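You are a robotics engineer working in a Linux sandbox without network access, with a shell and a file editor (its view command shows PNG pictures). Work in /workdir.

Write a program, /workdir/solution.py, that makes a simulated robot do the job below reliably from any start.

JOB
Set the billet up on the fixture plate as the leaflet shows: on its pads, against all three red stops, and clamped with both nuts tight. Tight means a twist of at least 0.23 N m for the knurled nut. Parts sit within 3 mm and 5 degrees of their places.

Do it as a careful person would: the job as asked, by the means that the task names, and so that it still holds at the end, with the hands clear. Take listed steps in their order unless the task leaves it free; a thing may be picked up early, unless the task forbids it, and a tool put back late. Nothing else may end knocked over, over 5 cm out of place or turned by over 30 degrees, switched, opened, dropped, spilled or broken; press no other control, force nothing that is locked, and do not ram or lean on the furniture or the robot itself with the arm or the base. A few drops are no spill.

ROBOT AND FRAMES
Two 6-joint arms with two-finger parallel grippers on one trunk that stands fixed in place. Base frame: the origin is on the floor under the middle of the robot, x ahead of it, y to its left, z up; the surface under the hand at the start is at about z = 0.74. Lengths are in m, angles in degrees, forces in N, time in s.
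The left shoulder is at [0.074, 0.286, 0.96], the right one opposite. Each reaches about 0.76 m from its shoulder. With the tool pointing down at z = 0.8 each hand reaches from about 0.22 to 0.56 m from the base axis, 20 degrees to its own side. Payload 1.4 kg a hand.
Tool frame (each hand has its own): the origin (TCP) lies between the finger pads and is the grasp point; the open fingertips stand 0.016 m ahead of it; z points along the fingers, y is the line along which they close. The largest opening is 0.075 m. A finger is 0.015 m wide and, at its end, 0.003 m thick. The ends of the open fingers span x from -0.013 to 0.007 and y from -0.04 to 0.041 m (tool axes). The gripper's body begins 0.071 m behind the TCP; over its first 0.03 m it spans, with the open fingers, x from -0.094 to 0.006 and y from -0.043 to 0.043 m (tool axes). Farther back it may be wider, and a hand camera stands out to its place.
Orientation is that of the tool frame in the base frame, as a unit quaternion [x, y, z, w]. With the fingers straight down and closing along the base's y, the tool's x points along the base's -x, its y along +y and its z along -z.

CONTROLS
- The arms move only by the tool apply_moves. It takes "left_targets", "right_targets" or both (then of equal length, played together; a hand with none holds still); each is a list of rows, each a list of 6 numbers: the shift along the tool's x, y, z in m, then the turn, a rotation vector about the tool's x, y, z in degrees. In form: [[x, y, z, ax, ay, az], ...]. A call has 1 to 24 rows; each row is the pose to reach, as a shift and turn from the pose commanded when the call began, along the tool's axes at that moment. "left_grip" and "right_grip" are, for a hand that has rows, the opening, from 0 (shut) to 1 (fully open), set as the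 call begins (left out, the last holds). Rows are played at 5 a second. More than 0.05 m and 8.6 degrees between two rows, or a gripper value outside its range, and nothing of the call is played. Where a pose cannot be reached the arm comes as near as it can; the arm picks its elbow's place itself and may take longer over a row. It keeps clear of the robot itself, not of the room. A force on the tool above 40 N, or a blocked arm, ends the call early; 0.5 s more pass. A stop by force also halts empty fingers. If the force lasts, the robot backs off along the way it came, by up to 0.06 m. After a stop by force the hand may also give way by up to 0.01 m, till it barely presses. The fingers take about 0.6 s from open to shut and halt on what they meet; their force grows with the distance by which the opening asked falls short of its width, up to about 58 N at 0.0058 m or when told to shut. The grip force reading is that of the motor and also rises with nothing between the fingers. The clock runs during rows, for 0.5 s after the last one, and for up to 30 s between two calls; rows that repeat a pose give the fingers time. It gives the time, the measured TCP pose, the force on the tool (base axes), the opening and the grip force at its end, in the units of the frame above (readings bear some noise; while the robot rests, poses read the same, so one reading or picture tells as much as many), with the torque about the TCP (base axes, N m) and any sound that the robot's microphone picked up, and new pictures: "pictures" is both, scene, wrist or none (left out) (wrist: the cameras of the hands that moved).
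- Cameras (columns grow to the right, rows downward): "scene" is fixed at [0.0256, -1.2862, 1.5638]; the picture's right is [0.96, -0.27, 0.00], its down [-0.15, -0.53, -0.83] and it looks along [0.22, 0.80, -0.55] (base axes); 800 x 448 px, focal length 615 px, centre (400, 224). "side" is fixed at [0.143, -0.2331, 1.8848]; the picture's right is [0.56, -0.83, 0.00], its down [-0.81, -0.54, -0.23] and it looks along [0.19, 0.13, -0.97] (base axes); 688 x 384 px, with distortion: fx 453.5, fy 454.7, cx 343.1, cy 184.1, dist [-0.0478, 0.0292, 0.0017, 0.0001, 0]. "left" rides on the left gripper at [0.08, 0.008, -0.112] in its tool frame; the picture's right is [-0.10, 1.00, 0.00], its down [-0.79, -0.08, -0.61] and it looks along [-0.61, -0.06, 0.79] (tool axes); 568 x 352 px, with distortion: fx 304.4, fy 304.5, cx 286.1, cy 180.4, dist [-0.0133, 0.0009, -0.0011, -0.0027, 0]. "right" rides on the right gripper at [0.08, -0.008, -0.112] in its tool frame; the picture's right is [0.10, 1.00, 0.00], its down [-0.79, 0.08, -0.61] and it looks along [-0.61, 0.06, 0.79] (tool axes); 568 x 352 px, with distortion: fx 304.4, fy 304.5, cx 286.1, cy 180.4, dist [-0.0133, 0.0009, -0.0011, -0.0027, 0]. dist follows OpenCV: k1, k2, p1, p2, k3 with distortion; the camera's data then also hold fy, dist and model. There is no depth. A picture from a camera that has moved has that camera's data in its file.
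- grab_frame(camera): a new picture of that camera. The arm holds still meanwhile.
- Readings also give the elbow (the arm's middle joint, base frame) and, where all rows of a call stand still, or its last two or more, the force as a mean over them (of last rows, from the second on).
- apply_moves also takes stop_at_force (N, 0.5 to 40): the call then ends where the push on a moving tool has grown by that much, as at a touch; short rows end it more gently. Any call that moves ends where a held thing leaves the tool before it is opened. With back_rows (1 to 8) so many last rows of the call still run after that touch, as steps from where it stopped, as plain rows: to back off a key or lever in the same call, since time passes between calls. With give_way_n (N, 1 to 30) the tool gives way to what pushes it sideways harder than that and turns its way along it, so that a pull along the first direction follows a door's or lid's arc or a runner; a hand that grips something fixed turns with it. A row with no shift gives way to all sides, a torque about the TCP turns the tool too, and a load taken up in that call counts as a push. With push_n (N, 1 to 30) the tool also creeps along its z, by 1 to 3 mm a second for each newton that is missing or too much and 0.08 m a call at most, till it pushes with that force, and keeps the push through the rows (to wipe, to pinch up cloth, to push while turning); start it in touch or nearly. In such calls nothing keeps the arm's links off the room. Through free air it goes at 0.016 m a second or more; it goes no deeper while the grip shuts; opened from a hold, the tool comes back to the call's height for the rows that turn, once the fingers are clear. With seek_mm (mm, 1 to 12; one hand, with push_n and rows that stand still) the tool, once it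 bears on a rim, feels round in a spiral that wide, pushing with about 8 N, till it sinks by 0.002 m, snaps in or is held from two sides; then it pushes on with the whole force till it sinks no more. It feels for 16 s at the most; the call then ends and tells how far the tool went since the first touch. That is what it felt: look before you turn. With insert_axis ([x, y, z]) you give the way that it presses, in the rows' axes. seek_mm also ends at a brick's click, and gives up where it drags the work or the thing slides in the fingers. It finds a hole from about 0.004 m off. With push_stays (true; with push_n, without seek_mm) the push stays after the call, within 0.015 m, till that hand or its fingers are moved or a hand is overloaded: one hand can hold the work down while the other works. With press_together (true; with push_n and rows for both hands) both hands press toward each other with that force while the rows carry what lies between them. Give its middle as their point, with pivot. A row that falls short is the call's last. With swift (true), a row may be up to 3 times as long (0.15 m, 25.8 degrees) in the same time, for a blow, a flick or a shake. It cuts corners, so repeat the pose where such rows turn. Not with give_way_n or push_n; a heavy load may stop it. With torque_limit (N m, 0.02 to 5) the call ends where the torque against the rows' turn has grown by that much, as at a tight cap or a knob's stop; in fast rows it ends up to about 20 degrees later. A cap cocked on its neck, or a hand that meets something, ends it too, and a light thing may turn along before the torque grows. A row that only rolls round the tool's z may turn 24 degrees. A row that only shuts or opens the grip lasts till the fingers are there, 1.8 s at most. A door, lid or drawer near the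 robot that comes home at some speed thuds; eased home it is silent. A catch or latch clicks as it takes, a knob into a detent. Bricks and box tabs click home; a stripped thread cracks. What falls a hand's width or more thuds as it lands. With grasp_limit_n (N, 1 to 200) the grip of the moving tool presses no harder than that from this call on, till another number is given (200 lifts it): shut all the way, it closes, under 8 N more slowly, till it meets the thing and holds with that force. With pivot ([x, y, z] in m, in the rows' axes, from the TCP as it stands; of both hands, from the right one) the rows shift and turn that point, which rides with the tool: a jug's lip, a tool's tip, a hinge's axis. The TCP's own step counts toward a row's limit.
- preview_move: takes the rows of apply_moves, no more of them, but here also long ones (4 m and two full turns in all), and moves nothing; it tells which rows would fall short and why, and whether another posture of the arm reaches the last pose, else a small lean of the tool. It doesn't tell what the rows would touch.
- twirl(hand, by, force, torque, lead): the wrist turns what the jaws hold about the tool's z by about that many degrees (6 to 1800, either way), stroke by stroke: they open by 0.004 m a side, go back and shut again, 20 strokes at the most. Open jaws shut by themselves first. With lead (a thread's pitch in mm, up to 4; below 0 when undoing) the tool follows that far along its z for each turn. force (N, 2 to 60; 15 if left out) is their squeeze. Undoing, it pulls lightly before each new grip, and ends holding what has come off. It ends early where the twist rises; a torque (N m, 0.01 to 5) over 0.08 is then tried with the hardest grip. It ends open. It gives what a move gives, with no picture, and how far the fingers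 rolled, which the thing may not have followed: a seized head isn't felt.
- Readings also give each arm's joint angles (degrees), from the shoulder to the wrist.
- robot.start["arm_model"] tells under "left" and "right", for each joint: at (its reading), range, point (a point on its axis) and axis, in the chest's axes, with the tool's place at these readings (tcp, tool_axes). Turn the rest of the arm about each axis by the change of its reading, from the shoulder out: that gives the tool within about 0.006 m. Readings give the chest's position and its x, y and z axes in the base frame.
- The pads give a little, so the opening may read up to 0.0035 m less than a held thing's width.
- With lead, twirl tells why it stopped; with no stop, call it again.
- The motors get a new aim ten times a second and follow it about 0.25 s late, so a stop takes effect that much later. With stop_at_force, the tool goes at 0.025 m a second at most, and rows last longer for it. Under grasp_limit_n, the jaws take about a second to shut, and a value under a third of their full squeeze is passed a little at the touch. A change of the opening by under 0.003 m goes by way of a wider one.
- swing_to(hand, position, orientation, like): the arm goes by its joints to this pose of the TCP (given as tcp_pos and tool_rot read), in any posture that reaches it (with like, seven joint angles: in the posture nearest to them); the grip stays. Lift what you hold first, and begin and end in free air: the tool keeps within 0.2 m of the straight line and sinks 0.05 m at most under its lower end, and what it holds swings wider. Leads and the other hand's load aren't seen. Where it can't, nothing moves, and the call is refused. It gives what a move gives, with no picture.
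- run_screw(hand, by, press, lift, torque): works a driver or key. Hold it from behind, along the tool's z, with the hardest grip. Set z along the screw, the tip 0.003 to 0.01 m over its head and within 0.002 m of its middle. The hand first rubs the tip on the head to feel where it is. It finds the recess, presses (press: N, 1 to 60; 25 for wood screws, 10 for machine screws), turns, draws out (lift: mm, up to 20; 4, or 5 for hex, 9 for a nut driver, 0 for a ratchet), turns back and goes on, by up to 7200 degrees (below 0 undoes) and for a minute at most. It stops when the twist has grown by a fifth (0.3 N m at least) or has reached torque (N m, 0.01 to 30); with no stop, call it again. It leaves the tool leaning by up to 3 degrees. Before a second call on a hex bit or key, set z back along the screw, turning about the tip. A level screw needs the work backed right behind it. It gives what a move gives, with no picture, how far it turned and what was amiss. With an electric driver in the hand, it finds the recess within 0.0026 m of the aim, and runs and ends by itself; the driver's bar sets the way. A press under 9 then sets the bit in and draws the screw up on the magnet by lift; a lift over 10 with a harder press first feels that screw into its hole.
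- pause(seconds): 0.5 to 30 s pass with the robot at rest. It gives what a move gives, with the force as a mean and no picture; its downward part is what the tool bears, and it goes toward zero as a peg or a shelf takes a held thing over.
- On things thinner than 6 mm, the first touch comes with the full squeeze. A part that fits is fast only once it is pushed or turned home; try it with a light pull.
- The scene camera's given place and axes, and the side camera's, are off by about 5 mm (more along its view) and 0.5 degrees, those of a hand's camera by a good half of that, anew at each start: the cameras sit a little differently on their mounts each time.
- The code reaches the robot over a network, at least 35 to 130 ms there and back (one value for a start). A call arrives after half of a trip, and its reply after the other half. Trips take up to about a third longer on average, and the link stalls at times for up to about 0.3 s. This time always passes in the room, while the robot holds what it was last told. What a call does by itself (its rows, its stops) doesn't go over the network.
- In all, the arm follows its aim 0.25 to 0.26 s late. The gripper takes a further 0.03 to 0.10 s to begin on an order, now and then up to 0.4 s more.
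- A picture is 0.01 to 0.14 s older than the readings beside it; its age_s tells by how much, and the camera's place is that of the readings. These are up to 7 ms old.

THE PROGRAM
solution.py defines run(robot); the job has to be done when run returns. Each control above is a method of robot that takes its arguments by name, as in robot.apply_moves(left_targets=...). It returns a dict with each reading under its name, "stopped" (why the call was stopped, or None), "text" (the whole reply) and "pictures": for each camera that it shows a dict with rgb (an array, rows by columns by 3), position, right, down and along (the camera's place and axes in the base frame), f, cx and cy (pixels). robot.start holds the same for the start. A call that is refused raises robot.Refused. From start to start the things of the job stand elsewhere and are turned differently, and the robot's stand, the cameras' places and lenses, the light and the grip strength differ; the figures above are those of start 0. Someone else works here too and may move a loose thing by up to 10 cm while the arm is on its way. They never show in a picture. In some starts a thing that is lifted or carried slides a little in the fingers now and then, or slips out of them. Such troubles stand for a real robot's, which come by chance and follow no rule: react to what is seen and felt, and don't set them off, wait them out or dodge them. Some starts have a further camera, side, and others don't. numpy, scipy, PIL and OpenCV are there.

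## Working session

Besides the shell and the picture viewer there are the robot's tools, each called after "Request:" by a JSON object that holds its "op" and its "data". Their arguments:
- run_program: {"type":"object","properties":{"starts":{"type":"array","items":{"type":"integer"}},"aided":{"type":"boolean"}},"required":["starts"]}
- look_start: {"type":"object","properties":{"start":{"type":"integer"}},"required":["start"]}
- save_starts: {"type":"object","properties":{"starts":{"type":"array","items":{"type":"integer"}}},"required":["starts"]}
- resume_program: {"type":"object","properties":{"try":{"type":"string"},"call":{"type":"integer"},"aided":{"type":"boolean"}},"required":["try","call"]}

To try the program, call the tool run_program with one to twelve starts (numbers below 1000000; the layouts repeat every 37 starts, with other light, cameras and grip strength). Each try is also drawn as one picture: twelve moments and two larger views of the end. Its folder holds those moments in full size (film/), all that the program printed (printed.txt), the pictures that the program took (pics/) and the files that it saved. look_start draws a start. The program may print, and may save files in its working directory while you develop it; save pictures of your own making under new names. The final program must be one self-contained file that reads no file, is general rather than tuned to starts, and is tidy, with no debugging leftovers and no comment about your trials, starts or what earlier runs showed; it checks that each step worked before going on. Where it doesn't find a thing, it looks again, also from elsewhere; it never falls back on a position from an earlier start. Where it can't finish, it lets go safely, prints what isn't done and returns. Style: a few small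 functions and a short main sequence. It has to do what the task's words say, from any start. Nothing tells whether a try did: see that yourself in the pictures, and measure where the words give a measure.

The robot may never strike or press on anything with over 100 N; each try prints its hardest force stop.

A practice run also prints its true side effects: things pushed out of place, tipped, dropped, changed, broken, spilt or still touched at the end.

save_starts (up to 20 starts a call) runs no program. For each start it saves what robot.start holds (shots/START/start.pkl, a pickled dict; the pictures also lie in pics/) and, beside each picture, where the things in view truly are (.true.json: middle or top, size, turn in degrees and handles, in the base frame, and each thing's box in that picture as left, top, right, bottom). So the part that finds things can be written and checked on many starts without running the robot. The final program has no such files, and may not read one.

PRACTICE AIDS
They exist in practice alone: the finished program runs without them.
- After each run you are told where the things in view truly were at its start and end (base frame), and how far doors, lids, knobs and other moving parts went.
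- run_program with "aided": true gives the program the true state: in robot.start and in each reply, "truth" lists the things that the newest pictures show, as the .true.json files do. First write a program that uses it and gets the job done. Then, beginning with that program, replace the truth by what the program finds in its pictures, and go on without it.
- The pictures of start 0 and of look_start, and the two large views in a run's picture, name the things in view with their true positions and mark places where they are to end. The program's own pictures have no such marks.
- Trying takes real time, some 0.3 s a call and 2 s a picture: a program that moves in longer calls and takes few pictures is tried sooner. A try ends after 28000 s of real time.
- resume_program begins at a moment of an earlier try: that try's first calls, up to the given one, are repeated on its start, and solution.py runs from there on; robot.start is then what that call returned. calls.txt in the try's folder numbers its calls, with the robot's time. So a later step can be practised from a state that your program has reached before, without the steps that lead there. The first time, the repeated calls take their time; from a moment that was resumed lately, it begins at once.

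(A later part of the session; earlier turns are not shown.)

```bash
cd /workdir && cat src/a_geom.py src/b_view.py src/c_arm.py src/d_shapes.py
```

```text
import contextlib
import functools
import itertools

import cv2
import numpy as np
from scipy.linalg import null_space
from scipy.optimize import least_squares
from scipy.spatial import ConvexHull
from scipy.spatial.transform import Rotation

# ---------------------------------------------------------------- geometry

UP = np.array([0.0, 0.0, 1.0])


def turn(axis, degrees):
    """Rotation matrix about the x, y or z axis."""
    c, s = np.cos(np.radians(degrees)), np.sin(np.radians(degrees))
    i, j = {"x": (1, 2), "y": (2, 0), "z": (0, 1)}[axis]
    m = np.eye(3)
    m[i, i], m[i, j], m[j, i], m[j, j] = c, -s, s, c
    return m


def pose(position=(0, 0, 0), rotation=np.eye(3)):
    m = np.eye(4)
    m[:3, :3], m[:3, 3] = rotation, position
    return m


def twist(v):
    """Pose from a shift (m) and a rotation vector (degrees)."""
    return pose(v[:3], cv2.Rodrigues(np.radians(v[3:6]))[0])


def untwist(m):
    return np.r_[m[:3, 3], Rotation.from_matrix(m[:3, :3]).as_rotvec(degrees=True)]


def inv(m):
    return pose(-m[:3, :3].T @ m[:3, 3], m[:3, :3].T)


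def apply(m, points):
    return np.asarray(points, float) @ m[:3, :3].T + m[:3, 3]


def raised(m, height):
    return pose(UP * height) @ m


def heading(v):
    return np.degrees(np.arctan2(v[1], v[0]))


def wrap(degrees):
    return (degrees + 180) % 360 - 180


def ramp(value, zero, one):
    return np.clip((value - zero) / (one - zero), 0, 1)


def pointing(yaw, pitch=0.0, roll=0.0):
    """Tool axes: fingers down, the camera facing `yaw`, the fingertips swung ahead by `pitch`."""
    return turn("z", yaw) @ turn("x", roll) @ turn("y", 180 - pitch)


# ---------------------------------------------------------------- arm kinematics

UPPER_ARM, FOREARM, ELBOW_BEND = 0.264, np.hypot(0.245, 0.06), np.degrees(np.arctan2(0.06, 0.245))
WRIST, HAND = 0.0736, np.array([0.044, 0.0, 0.1665])
JOINT_LOW = np.array([-140, -80, 29, -85, -85, -114])
JOINT_HIGH = np.array([140, 115, 165, 86, 85, 114])
INWARD = 83  # degrees that an arm may swing toward the other before it meets the trunk


def forward(base, q):
    """Tool pose at the joint angles q."""
    slope = np.radians([q[1], q[1] + q[2] - ELBOW_BEND, q[1] + q[2] + q[3]])
    links = np.array([UPPER_ARM, FOREARM, WRIST])
    wrist = base + turn("z", q[0]) @ [0.02 + links @ np.sin(slope), 0, links @ np.cos(slope)]
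    axes = turn("z", q[0]) @ turn("y", q[1] + q[2] + q[3]) @ turn("x", q[4]) @ turn("z", q[5])
    return pose(wrist + axes @ HAND, axes)


def inverse(base, tool):
    """Joint angles for a tool pose; the elbow's angle falls under its range when out of reach."""
    wrist = tool[:3, 3] - tool[:3, :3] @ HAND - base
    swing = heading(wrist)
    axes = turn("z", -swing) @ tool[:3, :3]
    slope = np.arctan2(axes[0, 2], axes[2, 2]) % (2 * np.pi)
    out = np.hypot(*wrist[:2]) - 0.02 - WRIST * np.sin(slope)
    up = wrist[2] - WRIST * np.cos(slope)
    cosine = (out**2 + up**2 - UPPER_ARM**2 - FOREARM**2) / (2 * UPPER_ARM * FOREARM)
    bend = np.arccos(np.clip(cosine, -1, 1))
    lift = np.degrees(np.arctan2(out, up) - np.arctan2(FOREARM * np.sin(bend), UPPER_ARM + FOREARM * np.cos(bend)))
    elbow = np.degrees(bend) + ELBOW_BEND - 1000 * max(cosine - 1, 0)
    return np.array([swing, lift, elbow, np.degrees(slope) - lift - elbow,
                     -np.degrees(np.arcsin(axes[1, 2])), heading(axes[1, 1::-1])])


# ---------------------------------------------------------------- pictures and the plate

TABLE, PLATE_TOP, PITCH = 0.74, 0.765, 0.02
PAD_HOLES = [(0.0, -0.04), (0.02, 0.04), (-0.02, 0.04)]
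STOP_HOLES = [(0.04, -0.04), (0.04, 0.02), (0.0, 0.06)]
HEEL_HOLES = [(0.0, -0.12), (0.0, 0.12)]
STUDS = [(0.0, -0.08), (0.0, 0.08)]
BOLTS = list(itertools.product((-0.06, 0.06), (-0.14, 0.14)))
GRID = [(round(i * PITCH, 2), round(j * PITCH, 2)) for i in range(-3, 4) for j in range(-7, 8)]
PLUGS = np.array([p for p in GRID if p not in PAD_HOLES + STOP_HOLES + HEEL_HOLES + STUDS + BOLTS])


def blur(image, sigma):
    return cv2.GaussianBlur(image, (0, 0), sigma)


def tones(rgb):
    """How light, how green and how warm each pixel is."""
    red, green, blue = cv2.split(np.log(rgb.astype(np.float32) + 12))
    return (red + green + blue) / 3, green - (red + blue) / 2, red - blue


class View:
    """One undistorted picture with the pose of its camera."""

    def __init__(self, picture):
        self.lens = np.array([[picture["f"], 0, picture["cx"]], [0, picture.get("fy", picture["f"]), picture["cy"]], [0, 0, 1.0]])
        self.rgb = cv2.undistort(np.ascontiguousarray(picture["rgb"]), self.lens, np.array(picture.get("dist", np.zeros(5)), float))
        axes = Rotation.from_matrix(np.transpose([picture["right"], picture["down"], picture["along"]]))
        self.pose = pose(picture["position"], axes.as_matrix())

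    @property
    def eye(self):
        return self.pose[:3, 3]

    def slopes(self):
        """How light and colour change along the picture's columns and rows."""
        image = blur(self.rgb.astype(np.float32) + 12, 0.8)
        around = blur(image, 2.5)
        mixes = np.float32([[1 / 3, 1 / 3, 1 / 3], [-1.25, 2.5, -1.25], [1.5, 0, -1.5]])
        return [cv2.Sobel(image, -1, *axis, scale=1 / 8) / around @ mixes.T for axis in ((1, 0), (0, 1))]

    def project(self, points, camera=None):
        local = apply(inv(self.pose if camera is None else camera), points) @ self.lens.T
        return local[..., :2] / np.maximum(local[..., 2:], 1e-3)

    def at_height(self, pixels, z):
        """Where the rays through these pixels meet the level z."""
        rays = np.insert(np.asarray(pixels, float), 2, 1, axis=-1) @ np.linalg.inv(self.lens).T @ self.pose[:3, :3].T
        return self.pose[:3, 3] + rays * (z - self.pose[2, 3]) / np.minimum(rays[..., 2:], -1e-3)

    def flat(self, image, frame, half, step, camera=None):
        """The image as it lies on the x-y plane of `frame`; NaN where the camera does not see it."""
        m = inv(self.pose if camera is None else camera) @ frame
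        warp = self.lens @ m[:3, [1, 0, 3]] @ [[step, 0, -half[1]], [0, step, -half[0]], [0, 0, 1]]
        rows, columns = (round(2 * h / step) + 1 for h in half)
        out = cv2.warpPerspective(image, warp, (columns, rows), flags=cv2.INTER_LINEAR | cv2.WARP_INVERSE_MAP, borderValue=np.nan)
        out[warp[2, 0] * np.arange(columns) + warp[2, 1] * np.arange(rows)[:, None] + warp[2, 2] < 0.01] = np.nan
        return out


def guess_plate(view):
    """Rough pose of the plate from its pattern of plugs and rings, and how well that matched."""
    step, centre, half = 0.002, np.array([0.42, -0.05, PLATE_TOP]), np.array([0.26, 0.36])
    warm = np.nan_to_num(view.flat(tones(view.rgb)[2], pose(centre), half, step))
    warm = np.clip(blur(warm, 1.5) - blur(warm, 5), -0.1, 0.3)
    found = []
    for yaw in range(-24, 25, 3):
        pattern = np.zeros((121, 181), np.float32)
        for points, value, radius in ((PLUGS, -0.15, 2), (PAD_HOLES + STOP_HOLES, 1, 4)):
            for x, y in np.array(points) @ turn("z", yaw)[:2, :2].T / step:
                cv2.circle(pattern, (round(y) + 90, round(x) + 60), radius, value, -1)
        match = cv2.filter2D(warm, -1, blur(pattern, 1.5) - blur(pattern, 5))
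        spot = np.array(np.unravel_index(match.argmax(), match.shape)) * step - half
        found.append((match.max(), pose(centre + [*spot, 0], turn("z", yaw))))
    return max(found, key=lambda f: f[0])


def find_plugs(view, plate, camera, search):
    """The blue plugs seen within `search` of where they are expected: their places and pixels."""
    step, half = 0.0005, np.array([0.08, 0.16])
    cold = -view.flat(tones(view.rgb)[2], plate, half, step, camera)
    radius = np.hypot(*np.mgrid[-16:17, -16:17]) * step
    disc, area = np.clip((0.00475 - radius) / step, 0, 1), 1.0 * (radius < 0.008)
    rim = area * (radius > 0.005)
    hidden = cv2.filter2D(np.isnan(cold).astype(np.float32), -1, area) > 0.5
    cold = blur(np.nan_to_num(cold), 1.5)
    match = cv2.filter2D(cold, -1, disc / disc.sum() - rim / rim.sum())
    mean, square = (cv2.filter2D(c, -1, area / area.sum()) for c in (cold, cold**2))
    clean = ~hidden & (match > 0.03) & (match**2 > 2.5 * (square - mean**2))
    n, places, seen = round(search / step), [], []
    for plug in PLUGS:
        i, j = np.round((plug + half) / step).astype(int)
        window = match[i - n:i + n + 1, j - n:j + n + 1]
        a, b = np.unravel_index(window.argmax(), window.shape)
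        if 0 < a < 2 * n and 0 < b < 2 * n and clean[i + a - n, j + b - n]:
            peak = [(s[0] - s[2]) / (2 * (s[0] - 2 * s[1] + s[2]) - 1e-9) for s in (window[a - 1:a + 2, b], window[a, b - 1:b + 2])]
            places.append([*plug, 0])
            seen.append([*(plug + (np.array([a, b]) - n + peak) * step), 0])
    places, seen = (apply(plate, np.reshape(p, (-1, 3))) for p in (places, seen))
    return places, view.project(seen, camera)


def sight_plate(view, plate, searches=(0.006, 0.003), doubt=(0.003, 0.5)):
    """The camera's pose as the plate's plugs tell it, and their number; (None, 0) with too few."""
    pivot = pose([0, 0, 0.14])
    camera = lambda v: view.pose @ pivot @ twist(v) @ inv(pivot)
    change, scale = np.zeros(6), np.repeat(doubt, 3)
    for search in searches:
        places, pixels = find_plugs(view, plate, camera(change), search)
        if len(places) < 6:
            return None, 0
        for noise in (1.5, 0.3):
            fit = least_squares(lambda v: np.r_[(view.project(places, camera(v)) - pixels).ravel() / noise, v / scale],
                                change, loss="cauchy", x_scale=scale, ftol=1e-4)
            change = fit.x
    good = np.sum(np.hypot(*fit.fun[:-6].reshape(-1, 2).T) < 2.5)
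    return (camera(change), good) if good >= max(6, 0.7 * len(places)) else (None, 0)


# ---------------------------------------------------------------- one arm

FULL_OPENING = 0.075
BACKLASH = np.array([0.13, 0.02, 0.01, 0.02, 0.06, 0.07])
# An arm's model: the joints' offsets (6) and sag (4), the camera's shift and turn (6), the base's shift and tilt (5).
MODEL_GUESS = np.r_[0, 0.7, 0, 0, 0, 0, 0.37, 0.05, 1.0, -0.6, np.zeros(6), 0, 0, 0, 0, -1.1]
MODEL_DOUBT = np.r_[[0.6] * 3, [3.0] * 3, 0.1, [0.2] * 3, [0.004] * 3, [0.4] * 3, [0.006] * 3, 0.2, 0.4]
FINGERTIPS = np.array([[0.0057, -0.0387, 0.0153], [0.0057, 0.0387, 0.0153]])


class Trouble(Exception):
    """A step did not work."""


def joint_errors(q, model):
    """How far the joints truly stand from their readings: fixed offsets, and sag under the arm's weight."""
    loads = np.sin(np.radians([q[1], q[1] + q[2] - ELBOW_BEND, q[1] + q[2] + q[3], q[4]]))
    return model[:6] + np.r_[0, model[6:10] * loads, 0]


class Arm:
    """An arm with its hand and camera. Poses are true ones: `model` leads from the readings to them."""

    def __init__(self, robot, side):
        self.robot, self.side = robot, side
        self.base = np.array([0.06, 0.3 if side == "left" else -0.3, 0.96])
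        self.adopt(MODEL_GUESS)
        self.sightings, self.tips = [], None
        self.q, self.lag, self.bias = np.zeros(6), np.zeros(6), np.zeros(6)
        self.update(robot.start)
        self.aim, self.home = self.read, self.polar(-35, 0.25, 1.0, 10)
        self.parked, self.astray = False, True
        self.mount = inv(self.read) @ View(robot.start["pictures"][side]).pose

    def adopt(self, model):
        self.model, self.unfoot = model, inv(self.footing(model))

    def update(self, reply):
        self.reply = reply
        self.read = pose(self.reading("tcp_pos"), Rotation.from_quat(self.reading("tool_rot")).as_matrix())
        q = inverse(self.base, self.read)
        self.q, self.lag = q, np.clip(self.lag + q - self.q, -BACKLASH, BACKLASH)
        return reply

    def reading(self, name):
        return self.reply[f"{self.side}_{name}"]

    def polar(self, inward, radius, height, pitch):
        """A pose of the tool at this angle toward the robot's middle and this distance from the arm's base."""
        yaw = -inward * np.sign(self.base[1])
        return pose(self.base * [1, 1, 0] + turn("z", yaw) @ [radius, 0, height], pointing(yaw, pitch))

    def footing(self, model):
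        return pose(self.base) @ twist(np.r_[model[16:], 0]) @ pose(-self.base)

    def tool_at(self, q, model):
        return self.footing(model) @ forward(self.base, q + joint_errors(q, model))

    def mount_of(self, model):
        return pose(model[10:13]) @ self.mount @ twist(np.r_[0, 0, 0, model[13:16]])

    @property
    def tool(self):
        return self.tool_at(self.q - self.lag, self.model)

    def joints(self, tool):
        """The readings at which the tool is at this pose."""
        q = inverse(self.base, self.unfoot @ tool)
        return q - joint_errors(q - joint_errors(q, self.model), self.model)

    def room(self, tool):
        """Degrees by which the tightest joint is within its range at this pose."""
        q = self.joints(tool)
        return min(np.min(q - JOINT_LOW), np.min(JOINT_HIGH - q), INWARD + q[0] * np.sign(self.base[1]))

    def play(self, path, opening=None, **options):
        """Runs through these joint angles in one call; tells whether it got to the end."""
        aims = [forward(self.base, q + self.bias) for q in path]
        options[f"{self.side}_targets"] = [untwist(inv(self.aim) @ aim).tolist() for aim in aims]
        if opening is not None:
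            options[f"{self.side}_grip"] = min(opening / FULL_OPENING, 1.0)
        try:
            reply = self.update(self.robot.apply_moves(**options))
        except self.robot.Refused as refusal:
            raise Trouble(f"a move was refused: {refusal}") from refusal
        arrived = not reply["stopped"] and "out of reach" not in reply["text"]
        self.aim, self.astray = (aims[-1], self.astray) if arrived else (self.read, True)
        return arrived

    def regain_aim(self):
        """After a stop the commanded pose is known only roughly: this sets it anew, in free air."""
        if self.astray:
            with contextlib.suppress(self.robot.Refused):
                self.update(self.robot.swing_to(hand=self.side, position=self.aim[:3, 3].tolist(), like=self.reading("joint angles"),
                                              orientation=Rotation.from_matrix(self.aim[:3, :3]).as_quat().tolist()))
                self.astray = bool(self.reply["stopped"])
                return not self.astray
        return True

    @property
    def goal(self):
        """The joint angles that were last asked for."""
        return inverse(self.base, self.aim) - self.bias

    @property
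    def target(self):
        return self.tool_at(self.goal, self.model)

    def glide(self, tools, step=0.035, **options):
        """Passes through these poses at an even pace of `step` a row."""
        path = np.array([self.goal] + [self.joints(tool) for tool in tools])
        tools = [forward(self.base, q) for q in path]
        moves = np.array([untwist(inv(a) @ b) for a, b in zip(tools, tools[1:])])
        way = np.r_[0, np.cumsum(np.maximum(np.linalg.norm(moves[:, :3], axis=1) / step, np.linalg.norm(moves[:, 3:], axis=1) / 6))]
        marks = np.linspace(0, way[-1], int(way[-1]) + 2)[1:]
        rows = np.transpose([np.interp(marks, way, joint) for joint in path.T])
        return all(self.play(rows[i:i + 24], **options) for i in range(0, len(rows), 24))

    def within_reach(self, tool):
        """The same place, with the fingers swung outward as far as the joints' ranges demand."""
        outward = turn("z", heading(tool[:3, 3] - self.base))
        for lean in range(0, 60):
            leaning = pose(tool[:3, 3], outward @ turn("y", -lean) @ outward.T @ tool[:3, :3])
            if self.room(leaning) > 0:
                return leaning
        return tool

    def line(self, tool, step=0.01, **options):
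        """Moves the tool straight to a pose."""
        start = self.target
        way = untwist(inv(start) @ tool)
        return self.glide([self.within_reach(start @ twist(way * k)) for k in np.linspace(0, 1, 7)[1:]], step, **options)

    def arc(self, start, end):
        """The poses between two others as the joints turn evenly, never under the lower of the two."""
        first, last, floor = self.joints(start), self.joints(end), min(start[2, 3], end[2, 3])
        tools = [self.tool_at(q, self.model) for q in np.linspace(first, last, int(np.abs(last - first).max() / 4) + 2)]
        return [self.within_reach(raised(tool, max(floor - tool[2, 3], 0))) for tool in tools[1:]]

    def swing(self, tool):
        return self.glide(self.arc(self.target, self.within_reach(tool)))

    def settle(self, tool, tolerance=0.0008, tries=6):
        """Lowers the tool to a pose, anew and with a better aim until the soft joints have come there."""
        for attempt in range(tries):
            if attempt:
                self.bias = np.clip(self.bias + 0.7 * (self.joints(tool) - self.q + self.lag), -2, 2)
            self.glide([self.within_reach(raised(tool, 0.009)), tool], 0.0025)
            miss = (self.tool - tool)[:3, 3]
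            if self.reply["stopped"] or miss[2] > 0.006 and self.reading("contact_force")[2] > 8:
                raise Trouble(f"the {self.side} hand met something on its way down")
            if np.linalg.norm(miss * [1, 1, 0.6]) < tolerance:
                return

    def grip(self, opening, **options):
        self.play([self.goal] * 3, opening, **options)

    def holds(self, width):
        return -0.0045 < self.reading("opening") - width < 0.002 + width / 12 and self.reading("grip_force") > 5

    def look(self):
        self.play([self.goal], pictures="wrist")
        view = View(self.reply["pictures"][self.side])
        view.arm, view.q, view.opening = self, self.q - self.lag, self.reading("opening")
        return self.locate(view)

    def locate(self, view):
        view.tool = self.tool_at(view.q, self.model)
        view.pose = view.tool @ self.mount_of(self.model)
        return view

    def sight(self, view, plate, searches, doubt):
        """Keeps the view for calibrating if it shows the plate well."""
        camera, plugs = sight_plate(view, plate, searches, doubt)
        if plugs >= 20:
            self.sightings.append((view, inv(plate) @ camera))


# ---------------------------------------------------------------- calibration on the plate

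def find_fingertips(views, mount):
    """Pixels of the two open fingertips: all else differs from view to view."""
    image = np.percentile([view.rgb.mean(axis=2) for view in views], 70, axis=0).astype(np.float32)
    tips = []
    for tip in FINGERTIPS:
        end, root = views[0].project([tip, tip + [0, 0.003 * np.sign(tip[1]), -0.036]], mount)
        corner = np.round(end).astype(int) - 24
        window = cv2.resize(image[corner[1]:corner[1] + 48, corner[0]:corner[0] + 48], None, fx=4, fy=4, interpolation=cv2.INTER_CUBIC)
        dark = (np.argwhere(window < np.mean(np.percentile(window, [5, 70])))[:, ::-1] + 0.5) / 4 - 0.5 + corner
        reach = dark @ (end - root) / np.linalg.norm(end - root)
        tips.append(dark[reach > reach.max() - 2].mean(axis=0))
    return np.array(tips)


def calibrate(arms, plate):
    """Fits both arms' models and the plate's pose to the sightings; gives that pose."""
    pivot, noise = pose([0, 0, 0.14]), np.repeat([0.0008, 0.15], 3)
    plate_at = lambda x: pose([x[0], x[1], PLATE_TOP], turn("z", x[2]))

    def misfit(x):
        parts = []
        for arm, model in zip(arms, x[3:].reshape(2, -1)):
            mount = arm.mount_of(model)
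            parts += [untwist(inv(plate_at(x) @ seen @ pivot) @ arm.tool_at(view.q, model) @ mount @ pivot) / noise
                      for view, seen in arm.sightings]
            parts += [(arm.sightings[0][0].project(FINGERTIPS, mount) - arm.tips).ravel() / 0.7, (model - MODEL_GUESS) / MODEL_DOUBT]
        return np.concatenate(parts)

    x = np.r_[plate[:2, 3], heading(plate[:, 0]), MODEL_GUESS, MODEL_GUESS]
    for scale in (20, 2):
        x = least_squares(misfit, x, x_scale=np.r_[0.01, 0.01, 2, MODEL_DOUBT, MODEL_DOUBT], loss="soft_l1", f_scale=scale, ftol=1e-3).x
    for arm, model in zip(arms, x[3:].reshape(2, -1)):
        arm.adopt(model)
    return plate_at(x)


# ---------------------------------------------------------------- shapes

class Solid:
    """A convex body (corners in mm): its bounding planes, and points along its edges with the faces that meet there."""

    def __init__(self, corners):
        hull = ConvexHull(np.array(corners) / 1000)
        self.corners, self.planes = hull.points[hull.vertices], np.unique(hull.equations.round(6), axis=0)
        edges = []
        for i, j in zip(np.repeat(np.arange(hull.nsimplex), 3), hull.neighbors.ravel()):
            normals = hull.equations[[i, j], :3]
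            if i < j and normals[0] @ normals[1] < 0.9999:
                a, b = hull.points[np.intersect1d(hull.simplices[i], hull.simplices[j])]
                n = max(round(np.linalg.norm(b - a) / 0.003), 1)
                edges += [[a + (b - a) * (k + 0.5) / n, (b - a) / n, *normals] for k in range(n)]
        self.edges, self.faces = np.array(edges), hull.points[hull.simplices]

    def skin(self, pitch):
        """Points all over the surface."""
        points = []
        for face in self.faces:
            n = int(np.linalg.norm(face - np.roll(face, 1, axis=0), axis=1).max() / pitch) + 1
            points += [np.array([i, j, n - i - j]) / n @ face for i in range(n + 1) for j in range(n + 1 - i)]
        return np.array(points)[np.unique(np.round(np.array(points) * 2 / pitch), axis=0, return_index=True)[1]]

    def distance(self, points):
        """About how far the points lie outside the body."""
        return np.max(points @ self.planes[:, :3].T + self.planes[:, 3], axis=-1)

    def hides(self, points, eye, margin):
        """Which points the body, grown by the margin, hides from the eye."""
        depth, rate = points @ self.planes[:, :3].T + self.planes[:, 3] - margin, (eye - points) @ self.planes[:, :3].T + 1e-12
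        crossing = -depth / rate
        return np.where(rate < 0, crossing, 0).max(axis=1, initial=0) < np.where(rate > 0, crossing, 1).min(axis=1)


def rod(diameter, low, high, stretch=0, x=0, y=0):
    """An upright cylinder at x, y, or a slot if stretched along x."""
    ring = [(np.cos(a), np.sin(a)) for a in np.radians(np.arange(7.5, 360, 15))]
    return Solid([(x + (diameter * c + stretch * np.sign(c)) / 2, y + diameter * s / 2, z) for c, s in ring for z in (low, high)])


def block(xs, ys, zs):
    return Solid(list(itertools.product(xs, ys, zs)))


FINGER_SIDE = [(6.5, 16, 3), (-4.5, 14, 3), (-21.5, -8, 7), (7, -12, 7.5)], [(-21.5, -8, 7), (7, -12, 7.5), (-47.5, -46, 22), (-70, -62, 25), (9, -62, 25), (-70, -80, 25), (9, -80, 25)]
FINGERS = {side: [Solid([(x, side * y, z) for x, z, thick in part for y in (0, thick)]) for part in FINGER_SIDE] for side in (-1, 1)}
PALM = [block((-94, 10), (-50, 50), (-165, -68)), block((-70, 9), (-45, 45), (-85, -60))]
CAMERA = block((58, 100), (-24, 24), (-140, -98))


def hand_solids(opening):
    """The hand's bodies, each with its shift in the tool frame."""
    return [(solid, np.array([0, side * opening / 2, 0])) for side in FINGERS for solid in FINGERS[side]] + [(solid, np.zeros(3)) for solid in PALM]


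@functools.lru_cache(maxsize=48)
def hand_mask(view):
    """0 where the hand covers the picture, else 1."""
    mask = np.ones(view.rgb.shape[:2], np.uint8)
    for solid, shift in hand_solids(view.opening):
        corners = np.maximum(solid.corners + shift, [-1, -1, -0.1])
        cv2.fillConvexPoly(mask, cv2.convexHull(view.project(apply(view.tool, corners)).astype(np.int32)), 0)
    return cv2.erode(mask, np.ones((9, 9), np.uint8))
```

```bash
cd /workdir && cat src/e_fit.py src/f_parts.py
```

```text
# ---------------------------------------------------------------- fitting a shape to the edges in pictures

def shown(points, view, blockers):
    """Which points lie in the picture, hidden neither by the hand nor by the blockers."""
    pixels = view.project(points)
    keep = np.all((pixels > 6) & (pixels < np.array(view.rgb.shape[1::-1]) - 6), axis=1)
    hand = [(solid, view.tool @ pose(shift), 0.0006) for solid, shift in hand_solids(view.opening)]
    for solid, where, margin in [(*blocker, -0.0003) for blocker in blockers] + hand:
        keep &= ~solid.hides(apply(inv(where), points), apply(inv(where), view.eye), margin)
    return keep


def outline(shape, place, view, blockers):
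    """Points on the edges that the view shows of the shape, and each one's extent in the picture."""
    points, along, *normals = np.concatenate([solid.edges for solid in shape]).transpose(1, 0, 2)
    eye = apply(inv(place), view.eye)
    first, second = (np.sum(normal * (eye - points), axis=1) > 0 for normal in normals)
    keep = (first != second) | (first & (np.sum(normals[0] * normals[1], axis=1) < 0.96))
    points, along = apply(place, points[keep]), along[keep] @ place[:3, :3].T
    keep = shown(points, view, [(solid, place) for solid in shape] + list(blockers))
    return points[keep], (view.project(points + along) - view.project(points))[keep]


def outline_length(shape, place, view, blockers=()):
    return np.linalg.norm(outline(shape, place, view, blockers)[1], axis=1).sum()


def unhidden(shape, place, view, blockers):
    """Whether the blockers leave much of the shape in view."""
    return outline_length(shape, place, view, blockers) > 20 + 0.35 * outline_length(shape, place, view)


def edge_evidence(view, points, extents):
    """For each set of points, how clearly an edge runs through them in the given directions."""
    pixels = view.project(points).astype(np.float32)
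    dx, dy = (cv2.remap(slope, pixels, None, cv2.INTER_LINEAR) for slope in view.slopes())
    lengths = np.linalg.norm(extents, axis=1)
    tx, ty = (extents / lengths[:, None]).astype(np.float32).T[..., None]
    across, along = (np.sqrt(np.einsum("ijk,ijk->ij", v, v)) for v in (dx * ty - dy * tx, dx * tx + dy * ty))
    return np.log((across + 0.015) / (0.7 * along + 0.02)) @ lengths / lengths.sum()


def fit(shape, place, view, pivot, shifts, turns=(), blockers=()):
    """The shift and the turn about `pivot`, within those given, that best fit the edges; and how clear these are."""
    points, extents = outline(shape, place, view, blockers)
    freedoms, best = np.array([np.r_[s, 0, 0, 0] for s in shifts] + [np.r_[0, 0, 0, t] for t in turns]), 0
    if np.linalg.norm(extents, axis=1).sum() < 20:
        return np.zeros(6), 0.0
    random = np.random.default_rng(0)
    for reach in (1, 0.3, 0.15, 0.08, 0.04, 0.02):
        trials = np.clip(best + reach * random.uniform(-1, 1, (100 * len(freedoms) ** 2 if reach == 1 else 60, len(freedoms))), -1, 1)
        trials[0] = best
        moves = trials @ freedoms
        turned = (points - pivot) @ Rotation.from_rotvec(-moves[:, 3:], degrees=True).as_matrix()
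        scores = edge_evidence(view, turned + pivot + moves[:, None, :3], extents)
        k = np.argmax(scores - 0.03 * np.sum(trials**2, axis=1))
        best = trials[k]
    return moves[k], scores[k]


def tint(kind, place, view, blockers):
    """For a yellow or red part, how far its body has such a colour in the view (or shines); else 1."""
    points = apply(place, kind.core)
    points = points[shown(points, view, [(solid, place) for solid in kind.shape[1:]] + list(blockers))]
    if len(points) < 15:
        return 1.0
    light, _, warm = tones(cv2.remap(view.rgb, view.project(points).astype(np.float32)[None], None, cv2.INTER_LINEAR))
    return ramp(np.mean(warm + np.maximum(light - 5.2, 0) > view.arm.table[2] + 0.25), 0.45, 0.9)


def moved(place, pivot, move):
    return pose(pivot) @ twist(move) @ pose(-pivot) @ place


def measure(kind, place, views, reach, slack=(0.02, 0.02, 0.002), blockers=(), held=False):
    """Fits a part in each view. Gives the place where the lines of sight meet, and each view's score for clear edges there."""
    middle = apply(place, [0, 0, kind.height / 2])
    turns = [] if held or kind.round and abs(place[2, 2]) > 0.7 else [UP * reach * (1500 if kind.round else 700)]
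    planes = np.array([null_space([middle - view.eye]).T for view in views])
    moves, scores = map(np.array, zip(*(fit(kind.shape, place, view, middle, reach * plane, turns, blockers) for view, plane in zip(views, planes))))
    if kind.warm:
        scores = scores * [tint(kind, moved(place, middle, move), view, blockers) for move, view in zip(moves, views)]
    across, misses = planes.transpose(0, 2, 1) @ planes, 0
    errors = np.array([0.05 * np.sum((view.eye - middle) ** 2) for view in views])
    for _ in range(6):
        weights = np.maximum(scores, 0.01) ** 2 / (errors**2 + misses**2)
        firmness = np.diag(np.power(slack, -2)) + np.tensordot(weights, across, 1)
        shift = np.linalg.solve(firmness, np.einsum("i,ijk,ik->j", weights, across, moves[:, :3]))
        misses = np.linalg.norm(np.einsum("ijk,ik->ij", across, moves[:, :3] - shift), axis=1)
    spin = np.average(moves[:, 3:], axis=0, weights=weights)
    return moved(place, middle, np.r_[shift, spin]), scores * np.exp(-(misses / (0.003 + errors)) ** 2)


# ---------------------------------------------------------------- the parts and their seats

class Kind:
    """A kind of part; its frame is at the middle of its underside. Sizes are given in mm.

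    width: between the fingers; low: height of the fingertips on it; along: where along its length it may be gripped;
    entry: how far over its seat it first has to fit; drop: how far over its seat it is let go;
    seats: x, y, z and turn on the plate; spins: the turns that leave it the same; warm: whether it is yellow or red.
    """

    def __init__(self, name, shape, width=0, low=0, entry=0, seats=(), spins=range(0, 360, 15), along=(0,), drop=0, warm=False):
        self.name, self.shape, self.spins, self.along, self.warm = name, shape, spins, along, warm
        self.width, self.low, self.entry, self.drop = np.array([width, low, entry, drop]) / 1000
        self.seats = [pose([x, y, z / 1000], turn("z", yaw)) for x, y, z, yaw in seats]
        self.corners = np.concatenate([solid.corners for solid in shape])
        self.skin = np.concatenate([solid.skin(0.008) for solid in shape]) if width else None
        self.core = 0.7 * shape[0].skin(0.005) + 0.3 * shape[0].corners.mean(axis=0) if warm else None
        self.height, self.round = self.corners[:, 2].max(), len(spins) > 2

    def laid(self, spot, tilt):
        """The part's place when it rests at this tilt with its main body over the spot."""
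        axes = turn("y", tilt)
        return spot @ pose([-axes[0, 2] * self.shape[0].corners[:, 2].mean(), 0, -np.min(self.corners @ axes[2])], axes)

    def like(self, place, other):
        """The same place, with the part turned about its own axis to match another place as far as it is symmetric."""
        spin = inv(place) @ other
        spin = heading([spin[0, 0] + spin[1, 1], spin[1, 0] - spin[0, 1]])
        return place @ pose(rotation=turn("z", spin if self.round else min(self.spins, key=lambda s: abs(wrap(s - spin)))))


def peg(name, width, height, low, holes, **more):
    return Kind(name, [rod(width, 13, height), rod(8, 0, 13)], width, low, 13, [(*hole, -13, 0) for hole in holes], **more)


STRAP_SIDE = [(-47, 0), (47, 0), (47, 4.5), (32.5, 12), (-47, 12)]
PAD = peg("pad", 16, 27, 17, PAD_HOLES, warm=True)
STOP = peg("stop", 16, 45, 28, STOP_HOLES, along=(0, 7), warm=True)
PILLAR = peg("heel pillar", 20, 57, 39, HEEL_HOLES, along=(0, 8))
BILLET = Kind("billet", [block((-52, 52), (-28, 28), (0, 30))], 56, 14, 18, [(0.005, 0.001, 14, 90)], (0, 180), along=(0, -35, 35))
STRAP = Kind("strap", [Solid([(x, y, z) for x, z in STRAP_SIDE for y in (-13, 13)]), rod(9, 12, 12.1, 4, 5)], 26, 2.5, 26,
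             [(0, -0.085, 44, 90), (0, 0.085, 44, -90)], (0,), along=(-3, -34, 22))
WASHER = Kind("washer", [rod(23, 0, 5), rod(9.5, 5, 5.1)], 23, -2, 14, [(*stud, 56, 0) for stud in STUDS], drop=4)
NUT = Kind("nut", [rod(29.5, 10, 20), rod(16, 0, 10), rod(8.5, 20, 20.1)], 29.5, 8, 9, [(*stud, 61, 0) for stud in STUDS], warm=True)
PEGS = PAD, STOP, PILLAR
STEPS = PAD, STOP, BILLET, PILLAR, STRAP, WASHER, NUT

RACK = Kind("rack", [block((-70, 70), (-70, 70), (0, 20))], 140, 0, 0, [(0, 0, 7, 0)], (0, 180))
STAND = Kind("washer stand", [block((-50, 50), (-22, 22), (0, 6))], 44, 0, 0, [(0, 0, 18, 0)], (0, 180))
PLATE = Kind("plate", [block((-75, 75), (-150, 150), (-25, 0))]
             + [rod(size, 0, top, y=1000 * y) for _, y in STUDS for size, top in ((15, 7), (8, 70))])
LEAFLET = Kind("leaflet", [block((15 * k - 4, 200), (-215, 215), (0, 26 * k + 20)) for k in range(11)])
TRUNK = Kind("trunk", [block((-100, 168), (-500, 500), (600, 853))] + [rod(100, 800, 1100, x=60, y=y) for y in (-300, 300)])
```

```bash
cd /workdir && cat src/g_find.py src/h_plan.py
```

```text
# ---------------------------------------------------------------- finding the parts

class Thing:
    def __init__(self, kind, place, score=0.0):
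        self.kind, self.place, self.score, self.seated = kind, place, score, False

    @property
    def centre(self):
        return apply(self.place, [0, 0, self.kind.height / 2])

    def covers(self, point, margin=0.0):
        """Whether the thing lies at, over or under this point."""
        column = apply(inv(self.place), [[*point[:2], z] for z in np.arange(TABLE, TABLE + 0.12, 0.003)])
        return any(solid.distance(column).min() < margin for solid in self.kind.shape)


def table_colour(views):
    """Light, green and warmth of the table top as one camera shows it."""
    pixels = np.concatenate([np.dstack(tones(v.rgb))[10:120:8, 100:460:8].reshape(-1, 3) for v in views])
    return np.median(pixels[pixels[:, 1] > np.percentile(pixels[:, 1], 70) - 0.03], axis=0)


@functools.lru_cache(maxsize=48)
def colour_maps(view):
    """How far each pixel has each of the parts' colours; NaN on the hand."""
    light, green, warm = (blur(c, 0.8) - t for c, t in zip(tones(view.rgb), view.arm.table))
    grey = ramp(green, -0.03, -0.09) * ramp(np.abs(warm + 0.02), 0.22, 0.14)
    maps = {"yellow": ramp(warm, 0.3, 0.55) * ramp(green, -0.15, -0.05), "red": ramp(green, -0.2, -0.35) * ramp(warm, 0.3, 0.6),
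            "wood": ramp(np.abs(warm - 0.27), 0.17, 0.1) * ramp(np.abs(green + 0.05), 0.1, 0.06),
            "dark": grey * ramp(light, -0.1, -0.4), "grey": grey, "pale": ramp(green, -0.03, -0.07)}
    return {name: np.where(hand_mask(view) > 0, image, np.nan).astype(np.float16) for name, image in maps.items()}


def mosaic(views, colour, centre, half, step):
    """A map of one colour on the level of `centre`, mostly from the views that are nearest."""
    total = weights = 0
    x, y = (np.linspace(c - h, c + h, round(2 * h / step) + 1, dtype=np.float32) for c, h in zip(centre, half))
    for view in views:
        image, eye = view.flat(np.float32(colour_maps(view)[colour]), pose(centre), half, step), np.float32(view.eye)
        weight = np.isfinite(image) / ((x[:, None] - eye[0]) ** 2 + (y - eye[1]) ** 2 + 0.06) ** 4
        total, weights = total + weight * np.nan_to_num(image), weights + weight
    return total / (weights + 1)


def patches(views, colour, size, centre, half, count, least=0.2):
    """The best matches for a level patch of that colour and size, with their strength."""
    step, band = 0.002, 0.004 + min(size) / 6
    image, n = mosaic(views, colour, centre, half, step), round((np.hypot(*size) / 2 + band) / step)
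    grid, yaws, matches = np.dstack(np.mgrid[-n:n + 1, -n:n + 1]) * step, range(0, 180, 6) if max(size) > 0.03 else [0], []
    for yaw in yaws:
        beyond = np.max(np.abs(grid @ turn("z", yaw)[:2, :2]) - np.divide(size, 2), axis=2) if len(yaws) > 1 else np.linalg.norm(grid, axis=2) - size[0] / 2
        inside, around = beyond < 0, (beyond > step / 2) & (beyond < band + step / 2)
        matches.append(cv2.filter2D(image, -1, inside / inside.sum() - around / around.sum()))
    best, found = np.max(matches, axis=0), []
    while len(found) < count and best.max() > least:
        i, j = np.unravel_index(best.argmax(), best.shape)
        yaw = yaws[np.argmax([match[i, j] for match in matches])]
        found.append((best.max(), pose(centre + [i * step - half[0], j * step - half[1], 0], turn("z", yaw))))
        cv2.circle(best, (int(j), int(i)), round((0.5 * size[0] + 0.4 * size[1]) / step), 0, -1)
    return found


def best_views(views, kind, place, blockers=(), count=4):
    """The nearest views that show the thing clear of the hand and of the blockers."""
    corners, good = apply(place, kind.corners), []
    for view in sorted(views, key=lambda v: np.linalg.norm(v.eye - place[:3, 3])):
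        pixels = view.project(corners).astype(np.float32)[None]
        if len(good) < count and cv2.remap(hand_mask(view), pixels, None, cv2.INTER_NEAREST).mean() > (0.7 if kind.round else 0.5):
            if not blockers or unhidden(kind.shape, place, view, blockers):
                good.append(view)
    return good


def silhouettes(views, kind, resting, centre, half, count):
    """The best matches for the edges of a part that rests in this pose, shifted about; with their strength."""
    step, n, found = 0.002, 15, []
    grid = np.dstack([*np.mgrid[-n:n, -n:n] * step, np.zeros((2 * n, 2 * n))]).reshape(-1, 1, 3)
    for x, y in itertools.product(*(np.arange(c - h + n * step, c + h, 2 * n * step) for c, h in zip(centre, half))):
        place = pose([x, y, 0]) @ resting
        outlines = [(view, *outline(kind.shape, place, view, ())) for view in best_views(views, kind, place)]
        maps = [edge_evidence(view, points + grid, extents).reshape(2 * n, -1) for view, points, extents in outlines if len(points) > 10]
        if len(maps) > 1:
            match = np.mean([cv2.dilate(image, np.ones((3, 3))) for image in maps], axis=0).ravel()
            found.append((match.max(), pose(grid[match.argmax(), 0] + [x, y, 0], turn("z", heading(resting[:, 1]) - 90))))
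    return sorted(found, key=lambda f: -f[0])[:count]


def best_posture(kind, spot, tilts, views, blockers):
    """Of the ways in which a part may rest at this spot, the one with the most edges in the views, and its score."""
    def tried(place, seeing):
        place, scores = measure(kind, place, seeing, 0.007, blockers=blockers)
        return (scores - 0.6) @ [outline_length(kind.shape, place, view, blockers) for view in seeing], place, scores.mean()

    yaws = (range(0, 360, 24) if kind in (PAD, NUT) else (0, 180)) if tilts[0] % 180 or kind is STRAP else (0,)
    places = [kind.laid(spot @ pose(rotation=turn("z", yaw)), tilt) for tilt in tilts for yaw in yaws]
    if len(places) > 4:
        places = sorted(places, key=lambda place: -tried(place, views[:1])[0])[:4]
    return max((tried(place, views) for place in places), key=lambda t: t[0])[1:]


SIGNS = {  # for each way of resting: the part's tilts, and the colour, size and height of the patch that it shows
    RACK: [((0,), "wood", (0.14, 0.14), 0.02)],
    STAND: [((0,), "wood", (0.1, 0.044), 0.006)],
    BILLET: [((0,), "grey", (0.104, 0.056), 0.03)],
    STRAP: [((0,), "dark", (0.094, 0.026), 0.009)],
    NUT: [((0,), "yellow", (0.03, 0.03), 0.017), ((180,), "yellow", (0.03, 0.03), 0.009), ((56, 90), "yellow", (0.026, 0.026), 0.014)],
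    STOP: [((0, 180), "red", (0.016, 0.016), 0.036), ((90,), "red", (0.032, 0.016), 0.008)],
    PAD: [((0,), "yellow", (0.016, 0.016), 0.022), ((180,), "yellow", (0.016, 0.016), 0.009), ((90,), "yellow", (0.016, 0.016), 0.008)],
    WASHER: [((0,), "grey", (0.024, 0.024), 0.005)],
    PILLAR: [((0, 180), "grey", (0.02, 0.02), 0.057), ((90,), "grey", (0.044, 0.016), 0.016)],
}


def find_leaflet(views, plate):
    """The leaflet's place, from its pale lower edge beyond the plate."""
    step, half, centre = 0.004, np.array([0.3, 0.45]), np.r_[plate[:2, 3] + [0.3, 0], TABLE]
    image, grid, found = mosaic(views, "pale", centre, half, step), np.dstack(np.mgrid[-60:61, -60:61]) * step, []
    for yaw in range(-30, 31, 2):
        x, y = (grid @ turn("z", yaw)[:2, :2]).transpose(2, 0, 1)
        inside, around = (x > 0) & (x < 0.03) & (abs(y) < 0.21), (abs(x) < 0.03) & (abs(y) < 0.235)
        match = cv2.filter2D(image, -1, (2.0 * inside - around) / inside.sum())[35:115]
        i, j = np.unravel_index(match.argmax(), match.shape)
        found.append((match.max(), pose(centre + [(i + 35) * step - half[0], j * step - half[1], 0], turn("z", yaw))))
    return Thing(LEAFLET, *max(found, key=lambda f: f[0])[::-1])


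# ---------------------------------------------------------------- planning grasps

GRIP, TIP_CORNERS = np.array([0.0015, 0, 0.012]), np.array([[0.0065, 0, 0.016], [-0.0045, 0, 0.014]])
FINGER_SKIN = np.concatenate([solid.skin(0.006) for solid in FINGERS[1]])
BODY_SKIN = np.concatenate([solid.skin(0.016) for solid in PALM + [CAMERA]])
SIGHT_LINE = np.linspace([0.008, 0, 0], [0.08, 0, -0.112], 16)
GAP = 0.016
RUN_UP = 0.014  # from the fingertips to a thing that they are to push
TILTS = *range(-55, 65, 5), 62, 64, 65, 66, 68, 70


def span(kind, tool):
    """The width of a part between the fingers; the tool's pose is in the part's frame."""
    return kind.height if abs(tool[2, 1]) > 0.7 else kind.width


def hand_points(opening):
    finger = FINGER_SKIN + [0, opening / 2, 0]
    return np.concatenate([finger, finger * [1, -1, 1]])


class Heights:
    """A map of how high the bodies stand, with each of the margins around them."""

    STEP, CORNER, MARGINS = 0.002, np.array([-0.2, -0.9]), np.array([0.002, 0.004, 0.006, 0.01, 0.016])

    def __init__(self, bodies):
        heights = np.full((600, 900), TABLE, np.float32)
        for solid, place in bodies:
            corners = apply(place, solid.corners)
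            mask = np.zeros(heights.shape, np.uint8)
            cv2.fillConvexPoly(mask, cv2.convexHull(self.cells(corners)[:, ::-1].astype(np.int32)), 1)
            heights[mask > 0] = np.maximum(heights[mask > 0], corners[:, 2].max())
        discs = (cv2.getStructuringElement(cv2.MORPH_ELLIPSE, (2 * round(m / self.STEP) + 1,) * 2) for m in self.MARGINS)
        self.maps = np.dstack([cv2.dilate(heights, disc) for disc in discs])

    def cells(self, points):
        return np.clip(np.round((points[:, :2] - self.CORNER) / self.STEP).astype(int), 0, [599, 899])

    def margin(self, points, over=0.0):
        """The widest margin with which all the points stay that far over everything; 0 if there is none."""
        i, j = self.cells(points).T
        return np.max(self.MARGINS * np.all(self.maps[i, j] < points[:, 2:] - over, axis=0))

    def clearance(self, tool, opening, over=0.001):
        return min(self.margin(apply(tool, hand_points(opening)), over), self.margin(apply(tool, BODY_SKIN), over + 0.002))


@functools.lru_cache(maxsize=20000)
def hold(kind, spin, tilt, flip, along):
    """The tool's pose in the frame of a part that it grips; with a flip of 90 degrees, by its two ends."""
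    if abs(flip) == 90:
        axes = pointing(spin, tilt, flip)
        return pose(UP * kind.height / 2 - axes @ GRIP, axes)
    axes = pointing(spin + flip, tilt)
    tips = max(*((GRIP - TIP_CORNERS) @ axes[2]), 0.003)
    offset = (UP if kind.round else turn("z", spin)[:, 0]) * along / 1000
    return pose(offset + UP * (kind.low + tips) - axes @ GRIP, axes)


class Grasp:
    """A pose of an arm's tool at a part, with the widest gap for which there is room; cost is None if it cannot be."""

    def __init__(self, arm, tool, width, lift, heights):
        self.arm, self.tool, self.cost = arm, tool, None
        if tool[2, 2] < -0.3 and (room := arm.room(tool)) > 3 and arm.room(raised(tool, lift)) > 2:
            for gap, extra in ((GAP, 0), (GAP / 2, 3)):
                self.opening = min(width + gap, FULL_OPENING)
                if clearance := heights.clearance(tool, self.opening):
                    lean, roll = np.degrees(np.arccos(min(-tool[2, 2], 1))), arm.joints(tool)[5]
                    blind = not heights.margin(apply(tool, SIGHT_LINE), -0.004)
                    self.cost = (lean / 25) ** 2 + (max(20 - room, 0) / 10) ** 2 + (roll / 100) ** 2 + (0.006 / clearance) ** 2 + extra + 2.5 * blind
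                    break


def grasps(arms, kind, place, heights, lift, skew=(0, 0, 0)):
    """The best grasp of a part at this place, for each arm and way of holding it."""
    best, up = {}, place[2, :3]
    tilts = TILTS if up[2] > 0.9 else range(-180, 180, 5)
    flips = (0, 180) if kind is STRAP else (0, 90, -90) if kind in PEGS and abs(up[2]) < 0.2 else (0,)
    for way in itertools.product(arms, tilts, flips, kind.along, [any(skew)]):
        arm, tilt, flip, along, askew = way
        spins = (heading(up), heading(up) + 180) if kind.round and abs(up[2]) < 0.9 else kind.spins
        if kind.round and tilt >= 60 and up[2] > 0.9:
            spins = round(heading((place[:3, 3] - arm.base) @ place[:3, :3])) + np.arange(-45, 46, 3)
        for spin in spins:
            tool = hold(kind, spin, tilt, flip, along)
            tool = moved(tool, apply(tool, GRIP), np.r_[0, 0, 0, skew]) if askew else tool
            grasp = Grasp(arm, place @ tool, span(kind, tool) + 0.01 * askew, lift, heights)
            if grasp.cost is not None:
                grasp.cost += 1.5 * (along != kind.along[0])
                if way not in best or grasp.cost < best[way].cost:
                    best[way] = grasp
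    return best


def pickups(bench, thing):
    """The grasps of a thing where it is, if need be a little high. A long one may be met askew: it lines up as the fingers shut."""
    kind, heights, best = thing.kind, Heights(bench.bodies(thing)), {}
    yaws, rolls = ((0,), (0,)) if kind.round else ((0, -8, 8, -15, 15, -22, 22), (0, -6, 6, -12, 12))
    variants = itertools.product(yaws, rolls, {0, {BILLET: 0.007, STRAP: 0.0025}.get(kind, kind.drop)})
    for extra, yaw, roll, rise in sorted(((yaw / 7) ** 2 + (roll / 5) ** 2 + 500 * rise, yaw, roll, rise) for yaw, roll, rise in variants):
        if not (roll and rise > 0.005) and extra < min((grasp.cost for grasp in best.values()), default=np.inf) + 4:
            for way, grasp in grasps(bench.arms, kind, raised(thing.place, rise), heights, 0.02, (roll, 0, yaw)).items():
                grasp.cost += extra
                if way not in best or grasp.cost < best[way].cost:
                    best[way] = grasp
    return best


def rests(bench, thing):
    """Places where a part may be put down to be gripped anew, each with its cost."""
    kind, heights, spots = thing.kind, Heights(bench.bodies(thing)), []
    ring = np.array([turn("z", a)[0] * r for a in range(0, 360, 15) for r in np.linspace(0.01, max(0.035, kind.corners[:, 0].max() + 0.015), 5)])
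    grid = [np.array([x, y, TABLE]) for x in bench.plate[0, 3] + np.arange(-0.125, 0.16, 0.025) for y in np.arange(-0.45, 0.46, 0.025)]
    for spot in sorted(grid, key=lambda p: sum(np.linalg.norm(p - arm.base) ** 4 for arm in bench.arms)):
        if heights.margin(spot + ring, -0.001) >= 0.006 and all(np.linalg.norm(spot - other) > 0.09 for other in spots):
            spots.append(spot)
    turned = [pose(spot, turn("z", yaw)) for spot in spots[:8] for yaw in range(0, 360, 30)]
    places = [(6 if kind in PEGS else 3, place) for place in (turned[::12] if kind.round else turned)]
    if kind in PEGS:
        holes = [bench.plate @ seat for peg_kind in PEGS for seat in peg_kind.seats]
        places += [(3, hole) for hole in holes if heights.margin(raised(hole, 0.015)[None, :3, 3]) >= 0.01]
    if kind.round and thing.place[2, 2] < 0.9:
        places += [(3, kind.laid(spot, 90)) for spot in turned]
        places += [(5, kind.laid(spot, 110)) for spot in turned]
    return places


class Move:
    """One carrying of a thing to a place; pick and put are the tool's poses on it at the two ends."""

    def __init__(self, thing, pick, place, put):
        self.thing, self.arm, self.origin, self.place = thing, pick.arm, thing.place, place
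        self.pick, self.put = inv(thing.place) @ pick.tool, inv(raised(place, thing.kind.drop)) @ put.tool
        self.openings, self.width = (pick.opening, put.opening), span(thing.kind, self.pick)


def first_move(bench, thing, starts, seat, ends):
    """The first move on the cheapest route of a thing to a seat, straight or by way of rests. What is met askew needs a rest."""
    kind, onward = thing.kind, {way: (grasp.cost, seat, grasp) for way, grasp in ends.items()}
    cheapest = lambda ways: min([(ways[w].cost + onward[w][0], w) for w in ways if w in onward], key=lambda c: c[0], default=(np.inf, None))
    if cheapest(starts)[0] > 9:
        heights = Heights(bench.bodies(thing))
        stops = [(cost, place, grasps(bench.arms, kind, raised(place, kind.drop), heights, 0.02)) for cost, place in rests(bench, thing)]
        for cost, place, ways in stops * 3:
            cost += cheapest(ways)[0]
            for (way, grasp), askew in itertools.product(ways.items(), (False, True)):
                if cost + grasp.cost < onward.get((*way[:4], askew), [np.inf])[0]:
                    onward[(*way[:4], askew)] = cost + grasp.cost, place, grasp
    cost, way = cheapest(starts)
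    if way is None:
        return None
    note("plan", kind.name, way[0].side, way[1:], round(starts[way].cost, 1), round(cost, 1), "direct" if onward[way][1] is seat else np.round(onward[way][1][:3, [3, 2]].T, 2).tolist())
    return Move(thing, starts[way], *onward[way][1:])


def plan(bench, kind, doubt):
    """Pairs the loose parts of a kind with the free seats, and gives the next move. `doubt` varies the choice."""
    things, seats, random = bench.loose(kind), bench.free_seats(kind), np.random.default_rng(doubt)
    starts = [pickups(bench, thing) for thing in things]
    for grasp in (grasp for ways in starts for grasp in ways.values()):
        grasp.cost += random.uniform(0, min(doubt, 4))
    near = lambda seat: next((thing for thing in things if thing.covers(seat[:3, 3], 0.004)), None)
    ends = [grasps(bench.arms, kind, raised(seat, kind.drop), Heights(bench.bodies(near(seat))), kind.entry + 0.008) for seat in seats]
    ends = [{way: grasp for way, grasp in ways.items() if kind is not BILLET or way[3] == 0} for ways in ends]
    free = lambda i, j: near(seats[j]) in (None, things[i])
    cost = functools.cache(lambda i, j: min([starts[i][way].cost + ends[j][way].cost for way in starts[i] if way in ends[j]], default=99) if free(i, j) else 999)
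    order = min(itertools.permutations(range(len(seats)), len(things)), key=lambda p: sum(cost(*pair) for pair in enumerate(p)))
    for i, j in sorted(enumerate(order), key=lambda pair: (cost(*pair) < 9, cost(*pair))):
        if free(i, j) and (move := first_move(bench, things[i], starts[i], seats[j], ends[j])):
            return move
    return None


def pushed(thing, point, shift):
    """The places through which a thing slides and turns when a point of it is pushed so far."""
    places, steps, size = [thing.place], round(np.linalg.norm(shift) / 0.006), np.ptp(thing.kind.corners, axis=0).max()
    for at in point + np.arange(steps)[:, None] * shift / steps:
        lever = (at - apply(places[-1], [0, 0, thing.kind.height / 2])) * [1, 1, 0]
        spin = np.cross(lever, shift / steps) / (lever @ lever + (size / 3) ** 2)
        places.append(pose(shift / steps) @ moved(places[-1], at, np.r_[0, 0, 0, np.degrees(spin)]))
    return places


def plan_push(bench, thing):
    """How shut fingertips may push a thing to where it can be gripped: the arm, its pose beside the thing, and the shift."""
    kind, skin, choices = thing.kind, apply(thing.place, thing.kind.skin), []
    around, others = Heights(bench.bodies()), Heights(bench.bodies(thing))
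    for angle, aside, length in itertools.product(range(0, 360, 30), (0, -0.35, 0.35), (0.02, 0.045)):
        ahead, across = turn("z", angle)[:, :2].T
        lane = skin[np.argsort(np.abs((skin - thing.centre) @ across - aside * np.ptp(skin @ across)))[:len(skin) // 8]]
        point = np.r_[lane[np.argmin(lane @ ahead), :2], skin[:, 2].min() + 0.003]
        places, shift = pushed(thing, point, length * ahead), (length + RUN_UP) * ahead
        if places[-1][0, 3] < min(point[0], bench.plate[0, 3] - 0.05) or not all(others.margin(apply(p, kind.skin), -0.003) for p in places[2:]):
            continue
        tools = [pose(point - RUN_UP * ahead - axes @ TIP_CORNERS.mean(axis=0), axes) for axes in itertools.starmap(pointing, itertools.product(range(0, 360, 30), TILTS[::2]))]
        starts = [Grasp(arm, raised(tool, 0.002), -GAP / 2, 0.01, around) for arm in bench.arms for tool in tools]
        for start in sorted((start for start in starts if start.cost is not None), key=lambda start: start.cost):
            if all(Grasp(start.arm, pose(k * shift) @ start.tool, -GAP / 2, 0.01, others).cost is not None for k in (1, 0.75, 0.5, 0.25)):
                ahead = sorted(grasp.cost for grasp in grasps(bench.arms, kind, raised(places[-1], kind.drop), others, 0.02).values())
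                far = min(np.linalg.norm(places[-1][:3, 3] - arm.base) for arm in bench.arms)
                choices.append((np.mean((ahead + [20] * 3)[:3]) + 60 * far + 0.5 * start.cost, start.arm, start.tool, shift))
                break
    if not choices:
        raise Trouble(f"no way was found to move the {kind.name}")
    note("push plan", *[(round(c[0], 1), c[1].side, np.round(c[3], 3)) for c in sorted(choices, key=lambda c: c[0])[:3]])
    return min(choices, key=lambda choice: choice[0])[1:]
```

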